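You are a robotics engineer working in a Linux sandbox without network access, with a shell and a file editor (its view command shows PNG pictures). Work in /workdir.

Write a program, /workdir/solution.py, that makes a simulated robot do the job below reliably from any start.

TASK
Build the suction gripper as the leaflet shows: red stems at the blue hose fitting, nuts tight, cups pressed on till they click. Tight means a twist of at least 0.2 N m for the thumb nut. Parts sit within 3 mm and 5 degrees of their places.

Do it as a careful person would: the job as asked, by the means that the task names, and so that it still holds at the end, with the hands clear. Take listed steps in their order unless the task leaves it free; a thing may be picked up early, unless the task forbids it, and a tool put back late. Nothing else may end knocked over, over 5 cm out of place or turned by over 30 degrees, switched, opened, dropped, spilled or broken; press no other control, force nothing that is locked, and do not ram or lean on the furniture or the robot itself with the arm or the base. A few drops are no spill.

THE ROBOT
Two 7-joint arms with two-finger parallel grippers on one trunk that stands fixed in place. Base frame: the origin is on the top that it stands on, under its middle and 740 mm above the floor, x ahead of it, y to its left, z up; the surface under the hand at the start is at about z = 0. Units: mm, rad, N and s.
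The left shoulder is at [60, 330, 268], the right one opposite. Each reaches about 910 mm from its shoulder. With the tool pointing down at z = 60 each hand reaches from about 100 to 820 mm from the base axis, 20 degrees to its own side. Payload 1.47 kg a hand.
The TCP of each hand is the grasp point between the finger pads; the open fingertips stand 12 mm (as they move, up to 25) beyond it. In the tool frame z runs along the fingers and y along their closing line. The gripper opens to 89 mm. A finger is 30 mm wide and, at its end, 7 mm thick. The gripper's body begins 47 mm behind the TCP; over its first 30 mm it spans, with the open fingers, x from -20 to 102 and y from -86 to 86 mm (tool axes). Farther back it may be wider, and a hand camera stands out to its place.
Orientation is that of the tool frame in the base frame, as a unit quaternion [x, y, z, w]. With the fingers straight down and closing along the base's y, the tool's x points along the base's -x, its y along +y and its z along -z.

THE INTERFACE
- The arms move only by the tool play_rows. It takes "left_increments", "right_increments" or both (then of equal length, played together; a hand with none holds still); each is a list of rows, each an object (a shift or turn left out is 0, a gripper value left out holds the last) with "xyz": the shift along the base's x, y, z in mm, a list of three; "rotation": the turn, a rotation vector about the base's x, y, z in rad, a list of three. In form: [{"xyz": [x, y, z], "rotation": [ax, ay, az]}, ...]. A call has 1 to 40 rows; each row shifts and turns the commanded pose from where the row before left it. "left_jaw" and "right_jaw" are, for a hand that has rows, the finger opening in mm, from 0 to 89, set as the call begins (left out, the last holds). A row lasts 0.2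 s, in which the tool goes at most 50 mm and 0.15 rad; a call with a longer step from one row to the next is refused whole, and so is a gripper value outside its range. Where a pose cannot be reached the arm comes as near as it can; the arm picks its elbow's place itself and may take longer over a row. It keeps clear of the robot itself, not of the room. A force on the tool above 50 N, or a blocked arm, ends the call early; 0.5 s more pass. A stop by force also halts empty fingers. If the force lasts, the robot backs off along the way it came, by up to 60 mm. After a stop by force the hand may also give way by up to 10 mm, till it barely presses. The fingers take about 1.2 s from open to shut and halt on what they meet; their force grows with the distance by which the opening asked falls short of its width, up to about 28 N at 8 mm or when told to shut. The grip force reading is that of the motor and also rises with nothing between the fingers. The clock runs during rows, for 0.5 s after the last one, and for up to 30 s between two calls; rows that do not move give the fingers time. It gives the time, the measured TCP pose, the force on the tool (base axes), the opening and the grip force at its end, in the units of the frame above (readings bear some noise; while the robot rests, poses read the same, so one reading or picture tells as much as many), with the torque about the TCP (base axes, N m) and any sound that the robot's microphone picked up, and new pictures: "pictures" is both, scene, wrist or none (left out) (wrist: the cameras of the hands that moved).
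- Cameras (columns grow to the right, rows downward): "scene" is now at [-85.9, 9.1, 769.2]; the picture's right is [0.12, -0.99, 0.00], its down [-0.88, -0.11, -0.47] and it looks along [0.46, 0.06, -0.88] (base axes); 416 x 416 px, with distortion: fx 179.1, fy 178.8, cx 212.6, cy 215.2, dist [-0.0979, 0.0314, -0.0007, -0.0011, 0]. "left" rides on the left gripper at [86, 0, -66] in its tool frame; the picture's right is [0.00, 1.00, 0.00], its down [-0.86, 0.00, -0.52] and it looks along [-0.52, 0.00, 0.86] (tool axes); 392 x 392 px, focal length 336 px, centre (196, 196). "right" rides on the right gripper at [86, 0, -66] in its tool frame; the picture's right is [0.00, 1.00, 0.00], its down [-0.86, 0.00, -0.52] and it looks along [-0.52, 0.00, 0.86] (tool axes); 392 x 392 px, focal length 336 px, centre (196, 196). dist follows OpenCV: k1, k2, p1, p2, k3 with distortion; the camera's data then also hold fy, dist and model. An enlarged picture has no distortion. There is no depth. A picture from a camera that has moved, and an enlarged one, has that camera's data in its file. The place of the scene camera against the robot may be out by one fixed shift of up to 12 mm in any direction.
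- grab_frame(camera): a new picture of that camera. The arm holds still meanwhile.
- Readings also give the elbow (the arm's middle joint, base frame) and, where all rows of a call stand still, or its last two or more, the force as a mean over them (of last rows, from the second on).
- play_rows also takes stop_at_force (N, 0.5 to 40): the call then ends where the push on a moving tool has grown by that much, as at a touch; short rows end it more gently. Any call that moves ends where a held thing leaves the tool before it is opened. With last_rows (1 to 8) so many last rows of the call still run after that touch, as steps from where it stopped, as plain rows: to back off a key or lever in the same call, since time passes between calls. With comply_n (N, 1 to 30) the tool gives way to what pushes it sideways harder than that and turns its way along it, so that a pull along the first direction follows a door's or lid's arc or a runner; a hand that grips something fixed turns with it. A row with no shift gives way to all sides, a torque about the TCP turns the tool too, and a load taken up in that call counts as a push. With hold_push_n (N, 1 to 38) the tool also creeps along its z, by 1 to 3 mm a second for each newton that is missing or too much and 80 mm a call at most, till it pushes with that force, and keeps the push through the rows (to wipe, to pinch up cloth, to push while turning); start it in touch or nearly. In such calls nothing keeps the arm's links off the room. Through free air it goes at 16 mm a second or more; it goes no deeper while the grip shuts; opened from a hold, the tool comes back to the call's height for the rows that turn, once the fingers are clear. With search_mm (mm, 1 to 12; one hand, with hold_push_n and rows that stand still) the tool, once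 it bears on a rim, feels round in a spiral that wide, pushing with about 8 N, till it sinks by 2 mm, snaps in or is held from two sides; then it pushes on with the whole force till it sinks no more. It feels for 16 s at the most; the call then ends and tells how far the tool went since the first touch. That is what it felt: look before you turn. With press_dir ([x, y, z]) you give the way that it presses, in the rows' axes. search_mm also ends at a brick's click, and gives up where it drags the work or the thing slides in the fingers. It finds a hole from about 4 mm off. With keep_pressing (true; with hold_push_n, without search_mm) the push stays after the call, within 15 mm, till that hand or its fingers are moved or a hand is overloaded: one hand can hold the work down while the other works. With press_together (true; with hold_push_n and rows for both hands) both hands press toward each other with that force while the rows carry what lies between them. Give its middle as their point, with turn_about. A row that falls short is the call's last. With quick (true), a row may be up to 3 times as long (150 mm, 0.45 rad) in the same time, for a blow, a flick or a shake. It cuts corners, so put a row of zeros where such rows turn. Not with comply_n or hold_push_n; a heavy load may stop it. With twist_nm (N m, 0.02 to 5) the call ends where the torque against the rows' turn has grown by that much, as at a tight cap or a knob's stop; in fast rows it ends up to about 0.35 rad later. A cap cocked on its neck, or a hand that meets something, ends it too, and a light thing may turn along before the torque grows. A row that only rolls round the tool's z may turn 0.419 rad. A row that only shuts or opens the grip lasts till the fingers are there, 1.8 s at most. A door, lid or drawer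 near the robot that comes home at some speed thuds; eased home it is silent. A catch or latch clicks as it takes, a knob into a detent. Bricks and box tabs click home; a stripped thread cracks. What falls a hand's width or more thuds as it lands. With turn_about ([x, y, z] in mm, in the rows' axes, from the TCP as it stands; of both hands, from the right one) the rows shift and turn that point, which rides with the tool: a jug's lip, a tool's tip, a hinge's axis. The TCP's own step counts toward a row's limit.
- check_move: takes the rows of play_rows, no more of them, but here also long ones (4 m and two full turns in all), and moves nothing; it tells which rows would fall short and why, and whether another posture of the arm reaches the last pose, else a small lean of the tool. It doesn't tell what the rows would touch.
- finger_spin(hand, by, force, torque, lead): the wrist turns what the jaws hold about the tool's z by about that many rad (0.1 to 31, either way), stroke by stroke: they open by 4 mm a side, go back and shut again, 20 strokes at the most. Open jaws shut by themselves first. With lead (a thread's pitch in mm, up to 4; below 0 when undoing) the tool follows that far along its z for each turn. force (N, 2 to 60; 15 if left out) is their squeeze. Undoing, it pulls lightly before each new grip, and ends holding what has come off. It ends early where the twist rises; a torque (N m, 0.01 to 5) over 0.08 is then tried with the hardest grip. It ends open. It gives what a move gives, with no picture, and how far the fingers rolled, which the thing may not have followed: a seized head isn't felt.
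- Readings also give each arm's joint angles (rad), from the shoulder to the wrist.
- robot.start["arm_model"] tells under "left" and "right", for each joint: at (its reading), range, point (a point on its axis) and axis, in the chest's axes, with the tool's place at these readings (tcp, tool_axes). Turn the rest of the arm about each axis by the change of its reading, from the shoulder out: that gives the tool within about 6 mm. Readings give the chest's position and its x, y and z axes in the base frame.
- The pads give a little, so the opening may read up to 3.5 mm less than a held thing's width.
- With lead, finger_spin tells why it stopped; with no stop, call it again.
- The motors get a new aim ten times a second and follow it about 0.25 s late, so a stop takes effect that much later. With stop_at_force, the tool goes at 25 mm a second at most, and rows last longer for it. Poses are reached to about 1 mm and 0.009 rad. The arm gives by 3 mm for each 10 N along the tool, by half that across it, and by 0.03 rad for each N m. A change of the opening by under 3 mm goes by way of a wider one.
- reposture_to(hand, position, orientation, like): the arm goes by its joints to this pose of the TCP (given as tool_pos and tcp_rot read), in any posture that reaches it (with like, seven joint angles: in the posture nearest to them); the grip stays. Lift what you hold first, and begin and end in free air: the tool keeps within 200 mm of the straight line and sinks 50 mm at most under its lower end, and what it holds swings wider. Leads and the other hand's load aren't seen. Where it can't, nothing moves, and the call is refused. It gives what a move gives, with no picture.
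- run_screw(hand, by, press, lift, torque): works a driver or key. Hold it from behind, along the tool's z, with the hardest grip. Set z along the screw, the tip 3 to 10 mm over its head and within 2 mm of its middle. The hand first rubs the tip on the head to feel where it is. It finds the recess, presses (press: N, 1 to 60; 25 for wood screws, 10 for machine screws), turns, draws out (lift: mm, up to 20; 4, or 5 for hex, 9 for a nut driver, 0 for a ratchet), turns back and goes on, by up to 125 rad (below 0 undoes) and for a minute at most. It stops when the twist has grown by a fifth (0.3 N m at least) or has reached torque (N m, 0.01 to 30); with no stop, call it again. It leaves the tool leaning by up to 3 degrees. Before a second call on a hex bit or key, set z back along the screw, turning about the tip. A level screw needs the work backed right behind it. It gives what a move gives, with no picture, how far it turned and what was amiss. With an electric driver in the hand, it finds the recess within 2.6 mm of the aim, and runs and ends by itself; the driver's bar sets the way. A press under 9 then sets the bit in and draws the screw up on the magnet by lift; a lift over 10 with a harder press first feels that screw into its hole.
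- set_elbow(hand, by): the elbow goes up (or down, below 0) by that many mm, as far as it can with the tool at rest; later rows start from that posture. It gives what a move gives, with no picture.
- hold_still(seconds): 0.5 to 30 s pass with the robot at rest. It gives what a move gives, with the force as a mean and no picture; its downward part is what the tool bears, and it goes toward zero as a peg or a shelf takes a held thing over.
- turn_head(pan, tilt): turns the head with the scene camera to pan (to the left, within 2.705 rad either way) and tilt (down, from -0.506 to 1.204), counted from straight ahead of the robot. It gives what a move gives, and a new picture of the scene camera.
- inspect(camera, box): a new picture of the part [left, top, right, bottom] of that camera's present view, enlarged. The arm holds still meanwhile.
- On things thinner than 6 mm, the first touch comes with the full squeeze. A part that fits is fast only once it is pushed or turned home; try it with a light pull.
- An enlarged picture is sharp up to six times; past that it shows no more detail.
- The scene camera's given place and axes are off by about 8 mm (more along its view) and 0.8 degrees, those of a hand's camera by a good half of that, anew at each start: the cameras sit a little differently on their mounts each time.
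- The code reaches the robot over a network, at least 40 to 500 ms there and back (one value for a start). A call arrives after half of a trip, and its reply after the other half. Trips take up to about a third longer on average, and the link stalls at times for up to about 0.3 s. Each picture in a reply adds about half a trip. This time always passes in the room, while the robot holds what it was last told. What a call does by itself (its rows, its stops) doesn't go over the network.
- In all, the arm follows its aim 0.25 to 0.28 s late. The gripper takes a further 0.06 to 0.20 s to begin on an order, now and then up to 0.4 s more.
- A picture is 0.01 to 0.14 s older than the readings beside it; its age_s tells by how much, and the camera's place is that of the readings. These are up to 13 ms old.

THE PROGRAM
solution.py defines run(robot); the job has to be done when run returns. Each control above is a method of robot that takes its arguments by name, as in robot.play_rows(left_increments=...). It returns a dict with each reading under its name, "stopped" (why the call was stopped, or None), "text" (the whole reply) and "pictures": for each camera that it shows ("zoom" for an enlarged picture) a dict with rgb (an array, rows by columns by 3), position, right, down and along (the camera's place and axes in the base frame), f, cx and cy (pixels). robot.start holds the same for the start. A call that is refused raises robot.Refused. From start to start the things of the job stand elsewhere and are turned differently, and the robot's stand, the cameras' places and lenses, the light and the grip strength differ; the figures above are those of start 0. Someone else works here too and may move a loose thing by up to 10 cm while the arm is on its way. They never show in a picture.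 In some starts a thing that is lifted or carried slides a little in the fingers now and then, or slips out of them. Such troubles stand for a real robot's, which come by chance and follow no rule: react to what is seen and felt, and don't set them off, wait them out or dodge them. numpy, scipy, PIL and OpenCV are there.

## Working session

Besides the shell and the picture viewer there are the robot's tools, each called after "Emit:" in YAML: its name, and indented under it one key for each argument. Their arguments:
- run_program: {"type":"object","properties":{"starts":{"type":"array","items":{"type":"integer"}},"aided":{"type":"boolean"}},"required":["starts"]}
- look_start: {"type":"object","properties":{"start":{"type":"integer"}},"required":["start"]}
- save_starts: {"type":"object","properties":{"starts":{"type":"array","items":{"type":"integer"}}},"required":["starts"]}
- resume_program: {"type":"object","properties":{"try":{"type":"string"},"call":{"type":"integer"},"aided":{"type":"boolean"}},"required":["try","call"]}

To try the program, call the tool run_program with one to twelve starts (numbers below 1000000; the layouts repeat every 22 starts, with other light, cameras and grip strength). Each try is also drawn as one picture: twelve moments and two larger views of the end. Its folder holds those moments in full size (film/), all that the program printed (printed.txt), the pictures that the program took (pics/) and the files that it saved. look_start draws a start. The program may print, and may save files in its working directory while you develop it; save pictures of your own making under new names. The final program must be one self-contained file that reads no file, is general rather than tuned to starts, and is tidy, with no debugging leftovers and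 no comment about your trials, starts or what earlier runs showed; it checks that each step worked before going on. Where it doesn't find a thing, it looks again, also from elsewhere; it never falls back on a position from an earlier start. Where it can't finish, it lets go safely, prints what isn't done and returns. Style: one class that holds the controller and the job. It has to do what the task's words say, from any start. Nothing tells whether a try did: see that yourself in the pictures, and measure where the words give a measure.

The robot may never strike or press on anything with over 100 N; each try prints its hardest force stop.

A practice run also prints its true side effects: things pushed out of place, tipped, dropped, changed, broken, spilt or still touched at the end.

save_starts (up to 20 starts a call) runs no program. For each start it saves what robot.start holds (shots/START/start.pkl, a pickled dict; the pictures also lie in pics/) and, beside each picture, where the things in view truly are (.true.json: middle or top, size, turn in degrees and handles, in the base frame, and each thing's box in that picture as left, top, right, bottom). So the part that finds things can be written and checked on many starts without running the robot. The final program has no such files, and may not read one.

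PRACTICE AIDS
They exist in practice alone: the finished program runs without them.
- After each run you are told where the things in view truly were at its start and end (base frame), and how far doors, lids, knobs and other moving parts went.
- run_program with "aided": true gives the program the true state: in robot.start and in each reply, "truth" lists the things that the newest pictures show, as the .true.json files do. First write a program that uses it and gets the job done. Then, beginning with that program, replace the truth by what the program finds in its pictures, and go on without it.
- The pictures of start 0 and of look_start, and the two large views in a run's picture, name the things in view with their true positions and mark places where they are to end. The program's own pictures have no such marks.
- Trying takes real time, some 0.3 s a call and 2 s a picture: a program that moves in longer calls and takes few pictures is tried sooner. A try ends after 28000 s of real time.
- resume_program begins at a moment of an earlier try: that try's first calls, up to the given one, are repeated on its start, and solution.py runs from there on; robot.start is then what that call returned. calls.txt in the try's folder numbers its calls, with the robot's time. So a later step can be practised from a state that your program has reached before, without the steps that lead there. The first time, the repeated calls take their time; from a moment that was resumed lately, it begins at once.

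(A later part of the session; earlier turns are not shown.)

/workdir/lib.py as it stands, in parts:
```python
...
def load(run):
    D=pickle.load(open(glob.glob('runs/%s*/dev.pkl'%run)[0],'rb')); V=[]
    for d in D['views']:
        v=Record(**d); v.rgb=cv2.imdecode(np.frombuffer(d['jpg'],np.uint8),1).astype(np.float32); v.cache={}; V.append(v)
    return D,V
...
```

```bash
cd /workdir; grep -v "check:" runs/016_start3/log.txt | awk '$1>=60 && $1<=135' | cut -c1-200 | head -22; cat > t4.py <<'EOF'
import pickle,sys,numpy as np
np.set_printoptions(suppress=True,linewidth=200)
J=pickle.load(open('runs/%s/dev.pkl'%sys.argv[1],'rb'))['joints']
for j in J:
    if int(sys.argv[2])<=j[0]<=int(sys.argv[3]):
        print(j[0],j[1][:6],'%.0f'%j[4],*['%s %s %s'%(np.array(a[0]).round().astype(int),np.array(a[1]).round().astype(int),np.array(a[2]).round(1)) for a,h in zip(j[2:4],'lr') if h in sys.argv[4]])
EOF
python t4.py 016_start3 72 135 lr | cut -c1-200 | tail -24
```

```text
  62   74.2   travel failed right [ 442.13 -448.21  320.     -5.04    0.  ] strain 0.00
  62   74.2   travel failed right [ 420.18 -503.99  320.     -5.19    0.  ] strain 0.00
  62   74.2   travel failed right [ 390.13 -555.86  320.     -5.34    0.  ] strain 0.00
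  62   74.2   travel failed right [ 352.68 -602.66  320.     -5.49    0.  ] strain 0.00
  62   74.2   travel failed right [ 308.64 -643.33  320.     -5.64    0.  ] strain 0.00
  62   74.2   travel failed right [ 259.03 -676.97  320.     -5.79    0.  ] strain 0.00
  62   74.2   travel failed right [ 204.94 -702.82  320.     -5.94    0.  ] strain 0.00
  62   74.2   travel failed right [ 147.6  -720.29  320.     -6.09    0.  ] strain 0.00
  66   79.3  calibrate -> ('left', array([277.13, 133.12,   0.78]))
  72   87.8   travel failed right [ 442.13 -448.21  320.     -5.04    0.  ] strain 0.00
  72   87.8   travel failed right [ 420.18 -503.99  320.     -5.19    0.  ] strain 0.00
  72   87.8   travel failed right [ 390.13 -555.86  320.     -5.34    0.  ] strain 0.00
  72   87.8   travel failed right [ 352.68 -602.66  320.     -5.49    0.  ] strain 0.00
  72   87.8   travel failed right [ 308.64 -643.33  320.     -5.64    0.  ] strain 0.00
  72   87.8   travel failed right [ 259.03 -676.97  320.     -5.79    0.  ] strain 0.00
  72   87.8   travel failed right [ 204.94 -702.82  320.     -5.94    0.  ] strain 0.00
  72   87.8   travel failed right [ 147.6  -720.29  320.     -6.09    0.  ] strain 0.00
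  81   87.8  survey -> leaflet [479.15  40.02  -0.9 ] board (array([471.69, 342.94,   5.  ]), 45, 0.94)
  81   87.8  install 0 filter [281.4 179.8  50. ] T0 s0.00 real 156
  81   87.8    travel failed right [ 442.13 -448.21  320.     -5.04    0.  ] strain 0.00
  81   87.8    travel failed right [ 420.18 -503.99  320.     -5.19    0.  ] strain 0.00
  81   87.8    travel failed right [ 390.13 -555.86  320.     -5.34    0.  ] strain 0.00
72 set_el 88 [209 588 319] [-56 254 532] [-0.7 -0.7 -0.3  2.3 -0.2  1.4  0.2] [ 308 -158  319] [ -10 -440  534] [ 0.9 -0.6 -0.2  2.3 -0.1  1.4  1.7]
83 play_r 121 [288 435 226] [-89 240 509] [-0.5 -0.8  0.1  2.7  0.   1.2  0.5] [ 308 -158  319] [ -10 -440  534] [ 0.9 -0.6 -0.2  2.3 -0.1  1.4  1.7]
84 play_r 123 [396 223 105] [ 43 292 564] [-0.3 -0.2  0.6  2.6  0.2  0.7  1. ] [ 308 -158  319] [ -15 -440  536] [ 0.9 -0.6 -0.2  2.3 -0.1  1.4  1.7]
87 play_r 130 [401 214 100] [ 57 302 564] [-0.2 -0.2  0.5  2.6  0.1  0.7  0.2] [ 308 -158  319] [ -14 -438  535] [ 0.9 -0.6 -0.2  2.3 -0.1  1.4  1.7]
90 play_r 143 [414 217  58] [158 326 547] [-0.2  0.2  0.5  2.4 -0.   0.9  0.3] [ 308 -158  319] [ -10 -439  533] [ 0.9 -0.6 -0.2  2.3 -0.1  1.4  1.7]
92 play_r 145 [406 212  41] [166 326 544] [-0.2  0.2  0.5  2.4 -0.   0.8  0.3] [ 308 -158  319] [ -11 -442  537] [ 0.9 -0.6 -0.2  2.3 -0.1  1.4  1.7]
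93 play_r 146 [403 215  31] [171 326 548] [-0.2  0.2  0.5  2.4 -0.   0.8  0.3] [ 308 -158  319] [ -11 -442  537] [ 0.9 -0.6 -0.2  2.3 -0.1  1.4  1.7]
94 play_r 147 [402 215  31] [171 326 548] [-0.2  0.2  0.5  2.4 -0.   0.8  0.3] [ 308 -158  319] [ -11 -442  537] [ 0.9 -0.6 -0.2  2.3 -0.1  1.4  1.7]
95 play_r 148 [403 214  37] [168 324 547] [-0.2  0.2  0.5  2.4 -0.   0.8  0.3] [ 308 -158  319] [ -11 -442  537] [ 0.9 -0.6 -0.2  2.3 -0.1  1.4  1.7]
96 play_r 150 [413 213  69] [147 323 551] [-0.2  0.1  0.5  2.4  0.   0.9  0.3] [ 308 -158  319] [ -11 -442  537] [ 0.9 -0.6 -0.2  2.3 -0.1  1.4  1.7]
99 play_r 156 [423  93 157] [ 94 299 561] [-0.1 -0.   0.6  2.3  0.   0.9  1.1] [ 308 -158  319] [ -11 -442  537] [ 0.9 -0.6 -0.2  2.3 -0.1  1.4  1.7]
102 play_r 160 [423  93 157] [ 94 299 561] [-0.1 -0.   0.6  2.3  0.   0.9  1.1] [124 -38 321] [  16 -452  536] [ 1.3 -0.6  0.1  2.3  0.   1.4  1.6]
104 play_r 163 [316 -35 136] [132 288 555] [0.  0.1 0.8 2.2 0.2 0.9 1.2] [125 -38 321] [  16 -452  536] [ 1.3 -0.6  0.1  2.3  0.   1.4  1.6]
107 play_r 171 [240 -89  59] [330 275 378] [ 0.   1.2  1.4  2.  -1.   1.5  0.8] [125 -38 321] [  16 -452  536] [ 1.3 -0.6  0.1  2.3  0.   1.4  1.6]
108 set_el 173 [240 -89  60] [142 198 521] [ 0.9  0.4  0.2  2.  -0.1  1.   0.2] [125 -38 321] [  16 -452  536] [ 1.3 -0.6  0.1  2.3  0.   1.4  1.6]
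110 play_r 175 [239 -88  38] [151 187 513] [ 0.9  0.4  0.2  2.  -0.1  0.9  0.2] [125 -38 321] [  16 -452  536] [ 1.3 -0.6  0.1  2.3  0.   1.4  1.6]
111 play_r 178 [240 -89  31] [156 183 512] [ 0.9  0.4  0.2  2.  -0.1  0.9  0.2] [125 -38 321] [  16 -452  536] [ 1.3 -0.6  0.1  2.3  0.   1.4  1.6]
112 play_r 179 [240 -89  31] [156 183 512] [ 0.9  0.4  0.2  2.  -0.1  0.9  0.2] [125 -38 321] [  16 -452  536] [ 1.3 -0.6  0.1  2.3  0.   1.4  1.6]
113 play_r 180 [241 -90  43] [150 186 515] [ 0.9  0.4  0.2  2.  -0.1  0.9  0.2] [125 -38 321] [  16 -452  536] [ 1.3 -0.6  0.1  2.3  0.   1.4  1.6]
114 play_r 182 [242 -94  92] [140 204 524] [ 0.9  0.3  0.2  2.  -0.1  1.1  0.2] [125 -38 321] [  16 -452  536] [ 1.3 -0.6  0.1  2.3  0.   1.4  1.6]
```

```bash
cd /workdir && grep -v "check:" runs/016_start5/log.txt | awk '$1>=125 && $1<=420' | grep -v "travel failed\|review\|confirm -> . True\|set_down [lr]" | cut -c1-230 | head -50
```

```text
 132  225.6    check_held -> at [ 2.63 -0.01 24.8 ] axis [-0.55  0.   -0.84] s0.81 true-err [-0.7  0.4  0.3] T0
 132  225.6   take -> True direct False left pose [101.06 232.54  31.09   1.83  -0.58] jaw 27 cost 6.1 w 11.3
 134  230.7      > play_rows {} | heard: thud stopped in row 12 (left hand): the held thing left the tool | F [0.1, -0.4, -0.2] M [0.01, 0.02, -0.01] w 0.0 z 138.4
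 137  233.8    check_held -> False
 137  233.8   set_down -> cup [238.8 536.1  16.1] T87 s0.56 pitch -0.00
 137  233.8  install -> False
 148  255.2  look_about -> [371.15  -0.76   0.  ] nut [281.4   4.1   9. ] T0 s0.92; grey stem [ 294.9 -146.4   24.5] T0 s0.83; red stem [282.8 -68.2  33.5] T0 s0.79; filter [373.2 -41.5   9. ] T0 s0.69
 148  255.2  install 0 filter [221.7 176.2  50. ] T0 s0.00 real 273
 157  279.1   examine -> True left filter [418.2 359.1   9. ] T0 s0.89 true-err [-0.8  0.1  0. ] T0
 166  296.8    check_held -> at [-4.91 -0.02 24.96] axis [ 0.  0. -1.] s0.94 true-err [-0.3  0.7 -0.5] T0
 166  296.8   take -> True direct True left pose [419.53 354.26  34.22   1.83   0.  ] jaw 27 cost 1.0 w 12.1
 170  304.8    check_held -> at [-4.98 -0.02 24.87] axis [ 0.  0. -1.] s0.99 true-err [ 0.3  0.4 -0.5] T0
 173  310.3   bring -> True [-0.7  -0.28  9.02]
 174  312.2      > play_rows {'stop_at_force': 4} | stopped in row 5 (left hand): force | F [0.4, 1.0, 0.2] M [0.02, -0.01, 0.0] w 12.1 z 80.1
 175  313.8      > play_rows {'stop_at_force': 6} | stopped in row 3 (left hand): force | F [0.7, 0.6, -0.3] M [0.03, -0.02, 0.01] w 12.1 z 79.8
 176  316.8      > play_rows {'hold_push_n': 8, 'search_mm': 3} | the left tool went since the first touch: [-0.1, 1.2, -5.0] stopped in row 4 (left hand): it sank and bears again, or is held from two sides | F [0.1, 0.3, 0.9] M [
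 176  316.8   put_in -> True [0.14 0.62 0.1 ]
 180  321.3  install -> True
 180  321.3  install 1 filter [281.7 176.4  50. ] T0 s0.00 real 327
 192  341.7   examine -> True right filter [372.6 -41.    9. ] T0 s0.87 true-err [-0.4  0.   0. ] T0
 201  357.9    check_held -> at [ 0.28  0.01 24.66] axis [ 0.01 -0.   -1.  ] s0.91 true-err [-0.5  0.8 -0.5] T0
 201  357.9   take -> True direct True right pose [372.62 -40.97  34.22   2.62   0.  ] jaw 27 cost 0.9 w 11.7
 205  365.7    check_held -> at [ 0.24 -0.02 24.63] axis [ 0.01 -0.   -1.  ] s0.98 true-err [-0.  -0.8 -0.6] T0
 208  371.2   bring -> True [-0.32 -0.04  8.07]
 210  375.5      > play_rows {'hold_push_n': 6} |  | F [-0.9, -3.0, 6.1] M [-0.09, 0.06, 0.0] w 11.7 z 74.5
 210  375.5   put_in -> True [-0.22  0.21 -0.13]
 214  380.4  install -> True
 214  380.4  install 2 filter [221.9 104.2  50. ] T0 s0.00 real 377
 214  380.4   search ('filter', None)
 218  386.4   search -> ['filter [139.2  38.1   9. ] T0 s0.78']
 225  410.6   examine -> True right filter [141.6  41.9   6.3] T87 s0.89 true-err [-0.4 -0.1  0.3] T90
 234  430.9    check_held -> at [-4.62 -0.01 21.6 ] axis [ 1.   -0.    0.05] s0.76 true-err [ 0.2 -0.3  0. ] T90
 234  430.9   take -> True direct False right pose [143.92  42.28  28.2    3.29   0.1 ] jaw 27 cost 12.4 w 11.7
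 240  441.0    check_held -> at [-4.65 -0.   21.62] axis [ 1.   -0.    0.05] s0.86 true-err [-0.2 -0.3 -0. ] T87
 242  446.8      > play_rows {'stop_at_force': 2} | stopped in row 7 (right hand): force | F [-0.1, 0.5, 0.6] M [0.01, 0.02, 0.03] w 11.7 z 28.5
 245  451.6   set_down -> filter [372.  -39.1   6.7] T90 s0.00 pitch 0.05
 251  461.3   examine -> True right filter [371.1 -40.9   6.2] T88 s0.92 true-err [ 0.1 -0.9  0.2] T90
 260  483.7    check_held -> at [ 7.57 -0.03 21.78] axis [ 0.99 -0.01 -0.17] s0.86 true-err [ 0.5 -0.   0.4] T90
 260  483.7   take -> True direct True right pose [373.7  -42.4   29.35   5.75  -0.2 ] jaw 27 cost 7.9 w 12.0
 262  490.4      > play_rows {} | stops so far: 1, the hardest at 50 N stopped in row 21 (right hand): the force on the tool passed its limit at 50 N (the readings are from after the stop) | F [-0.9, 1.5, 2.3] M [-0.11, -0.05, 0.1
 265  494.8      > play_rows {} | stops so far: 2, the hardest at 50 N stopped in row 6 (right hand): the force on the tool passed its limit at 50 N (the readings are from after the stop) | F [0.7, 0.9, -0.4] M [-0.03, -0.04, 0.05
 267  499.7      > play_rows {} | the right wrist leant on something, up to 20 N stops so far: 3, the hardest at 50 N stopped in row 15 (right hand): the arm was blocked | F [0.6, 0.4, 0.2] M [0.03, -0.01, 0.03] w 12.0 z 78.1
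 268  499.7    check_held -> at [ 5.72 -0.05 24.  ] axis [ 0.99 -0.01 -0.17] s0.93 true-err [-1.9 -0.  -3. ] T3
 268  499.7   bring -> False [-1.81 -0.22 30.03]
 269  499.7   check_held -> at [ 5.71 -0.06 24.02] axis [ 0.99 -0.01 -0.17] s0.94 true-err [-1.9 -0.  -3. ] T3
 275  510.9    check_held -> at [ 5.66 -0.07 24.01] axis [ 0.99 -0.01 -0.17] s0.89 true-err [ 0.7 -1.7 -1.9] T87
 280  521.3   set_down -> filter [372.9  -9.    5. ] T89 s0.00 pitch -0.15
 280  521.3  install -> False
 290  534.9  install 2 filter [221.9 104.2  50. ] T0 s0.00 real 589
 300  555.1   examine -> True right filter [372.9  -5.5   6.2] T88 s0.90 true-err [-0.1  0.5  0.2] T90
```

```bash
cd /workdir && ls && wc -l src/*.py x_*.py && cat src/a_head.py src/b_geom.py
```

```text
M.pkl
ba0.py
build.py
ed.py
lib.py
m2.py
meas.py
mk.py
mont.py
offl.py
pics
pv.py
runs
shots
solution.py
src
src_v1
start0
stats.py
t1.py
t2.py
t3.py
t4.py
t_bar.py
t_board.py
t_cal.py
t_col.py
t_cup.py
t_det.py
t_fil.py
t_fit.py
t_loc.py
t_man.py
t_plan.py
t_seat.py
t_v.py
v
x_a.py
x_b.py
x_blob.py
x_dev.py
x_survey.py
x_touch.py
xlib.py
    72 src/a_head.py
    88 src/b_geom.py
    67 src/c_manifold.py
    61 src/c_manifold0.py
   329 src/d_parts.py
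   127 src/e_detect.py
   231 src/f_room.py
   302 src/g_core.py
   155 src/h_track.py
   205 src/i_handle.py
   179 src/j_job.py
     4 src/z_run.py
    10 x_a.py
     5 x_b.py
     1 x_blob.py
    93 x_dev.py
    29 x_survey.py
    20 x_touch.py
  1978 total
"""Builds the suction gripper of the leaflet: filters, stems, clamp bars, thumb nuts, cups.

Lengths are in mm, angles in rad, forces in N; places are in the robot's base frame.
"""
import heapq
from collections import Counter
from functools import lru_cache
from itertools import islice
from types import SimpleNamespace as Record

import cv2
import numpy as np
from scipy import ndimage
from scipy.optimize import least_squares
from scipy.spatial import cKDTree
from scipy.spatial.transform import Rotation

UP = np.array([0.0, 0.0, 1.0])

# ---------------------------------------------------------------------------- the robot
SHOULDER = {"left": np.array([60.0, 330.0, 268.0]), "right": np.array([60.0, -330.0, 268.0])}
OTHER = {"left": "right", "right": "left"}
TOOL_DOWN = np.diag([-1.0, 1.0, -1.0])
CAMERA_AT = np.array([86.0, 0.0, -66.0])
CAMERA_AXES = np.array([[0.0, 1.0, 0.0], [-0.8559, 0.0, -0.5172], [-0.5172, 0.0, 0.8559]]).T
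CAMERA_F, CAMERA_PX = 336.4, 392

# ---------------------------------------------------------------------------- the kit
# The manifold's x runs towards the hose fitting. Heights on the manifold count from the top of its plate.
PLATE_Z, PLATE_HALF = 48.0, (110.0, 50.0)
PORT_X, STUD_X, ROW_Y, PORT_RIM, PORT_DEPTH = 36.0, 95.0, 30.0, 7.35, 7.0
SPACER, STUD, BARB = 14.0, 36.0, 9.0
THREAD, LEAD, TIGHT, FREE_FALL = 6.0, 1.0, 0.2, 2.0
STEP_ENDS = (3, 7, 9, 13, 17)
CORNERS = ((1, 1), (1, -1), (-1, 1), (-1, -1))
LEAFLET_HALF, LEAFLET_DEPTH, LEAFLET_Z = 210.0, 96.5, 265.0
SLAB_Z, CHAMFER = 10.0, 1.5


def turned_kind(count, hue, tilts, grip, profile):
    """hue: see colour_of, None for grey. tilts: how it can rest on the bench, in degrees from upright.

    grip: the heights between which the pads hold it. profile: (height, radius) from the foot up.
    """
    radius = max(r for z, r in profile if z >= grip[0])
    return Record(count=count, hue=hue, tilts=np.radians(tilts), grip=grip, width=2 * radius, profile=profile, half=None)


def slab_kind(count, half, holes):
    """A flat grey piece with holes (x, radius) along its middle."""
    return Record(count=count, hue=None, tilts=np.zeros(1), grip=(1.5, SLAB_Z), width=2 * half[1],
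                  profile=((0, half[1]), (SLAB_Z, half[1])), half=half, holes=holes)


def stem_profile(height):
    return ((0, 12), (14, 12), (14.01, 6.5), (height - 10.5, 6.5), (height - 9, 5), (height - 8.99, 3.6),
            (height - 5, 3.6), (height - 4.8, 4), (height - 3.5, 4), (height, 2.8))


KINDS = {
    "filter": turned_kind(4, 1.0, (0, 90), (9, 18), ((0, 5), (1, 5.95), (17, 5.95), (18, 5))),
    "red stem": turned_kind(2, 0.5, (0, 98), (18, 44), stem_profile(67)),
    "grey stem": turned_kind(2, None, (0, 104), (18, 38), stem_profile(49)),
    "bar": slab_kind(2, (108.0, 13.0), ((PORT_X, 7.0), (-PORT_X, 7.0), (STUD_X, 3.5), (-STUD_X, 3.5))),
    "nut": turned_kind(4, 1.22, (0, 90, 180), (6, 18),
                       ((0, 7.5), (6, 7.5), (6.01, 12.4), (7, 12.9), (17, 12.9), (18, 12.3))),
    "cup": turned_kind(4, -1.97, (0, 59.2, 86.7, 180), (11, 26),
                       ((0, 9), (8.5, 9), (8.51, 11), (11.7, 16), (12.3, 16), (15.1, 11.5), (18, 16), (18.6, 16),
                        (21.8, 11.5), (25.4, 16.8), (26, 16.8))),
    "board": slab_kind(0, (110.0, 60.0), ()),
}
KIT = [kind for kind in KINDS if KINDS[kind].count]


# ---------------------------------------------------------------------------- geometry
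def unit(v):
    return v / np.maximum(np.linalg.norm(v, axis=-1, keepdims=True), 1e-12)


def wrap(angle):
    return (angle + np.pi) % (2 * np.pi) - np.pi


def turn(rotation_vector):
    return Rotation.from_rotvec(rotation_vector).as_matrix()


def rotvec(matrix):
    return Rotation.from_matrix(matrix).as_rotvec()


def heading(v):
    return np.arctan2(v[1], v[0])


def level(yaw):
    return np.array([np.cos(yaw), np.sin(yaw), 0.0])


def tool_axes(yaw, pitch=0.0):
    """Fingers down, the camera looking along `yaw`; `pitch` swings the fingertips towards the camera's side."""
    return turn(UP * yaw) @ turn([0.0, pitch, 0.0]) @ TOOL_DOWN


def on_floor_plan(pose, x, y, z):
    """Points given in the frame of a flat thing at pose (x, y, yaw)."""
    c, s = np.cos(pose[2]), np.sin(pose[2])
    return np.stack(np.broadcast_arrays(pose[0] + c * x - s * y, pose[1] + s * x + c * y, z), -1).astype(float)


def project(view, points):
    q = (points - view.at) @ view.axes
    return view.centre + view.f * q[..., :2] / np.maximum(q[..., 2:], 1.0)


def rays(view, pixels):
    q = (np.asarray(pixels, float) - view.centre) / view.f
    return unit(q @ view.axes[:, :2].T + view.axes[:, 2])


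def on_plane(view, pixels, z):
    d = rays(view, pixels)
    return view.at + d * (z - view.at[2]) / np.minimum(d[..., 2:], -1e-3)


def in_picture(view, pixels, margin=1.0):
    return np.all((pixels >= margin) & (pixels <= np.array(view.rgb.shape[1::-1]) - 1 - margin), -1)


def sample(image, pixels):
    """Bilinear samples of an image at an array (rows, columns, 2) of pixel places."""
    return cv2.remap(image, pixels.astype(np.float32), None, cv2.INTER_LINEAR, borderMode=cv2.BORDER_REPLICATE)


def make_view(picture, at=None, axes=None):
    """A picture without distortion, with its camera's place and axes."""
    rgb = picture["rgb"].astype(np.float32)
    f, centre = float(picture["f"]), np.array([picture["cx"], picture["cy"]]) - 0.5
    if picture.get("dist") is not None:
        lens = np.array([[f, 0, centre[0]], [0, picture.get("fy", f), centre[1]], [0, 0, 1]])
        ideal = np.array([[f, 0, centre[0]], [0, f, centre[1]], [0, 0, 1]])
        rgb = cv2.undistort(rgb, lens, np.array(picture["dist"], float), None, ideal)
    if at is None:
        at = np.array(picture["position"], float)
        axes = Rotation.from_matrix(np.array([picture[k] for k in ("right", "down", "along")]).T).as_matrix()
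    return Record(rgb=rgb, at=at, axes=axes, f=f, centre=centre, cache={})


def log_grey(view):
    if "grey" not in view.cache:
        view.cache["grey"] = np.log(view.rgb.mean(2) + 8.0)
    return view.cache["grey"]


def top_view(view, image, pose, half_x, half_y, z, step):
    """The image resampled on the level plane at z round pose (x, y, yaw); returns it with each sample's place."""
    x, y = np.meshgrid(np.arange(-half_x, half_x + 1e-6, step), np.arange(-half_y, half_y + 1e-6, step))
    places = on_floor_plan(pose, x, y, z)
    pixels = project(view, places)
    return sample(image, pixels), places, in_picture(view, pixels)
```

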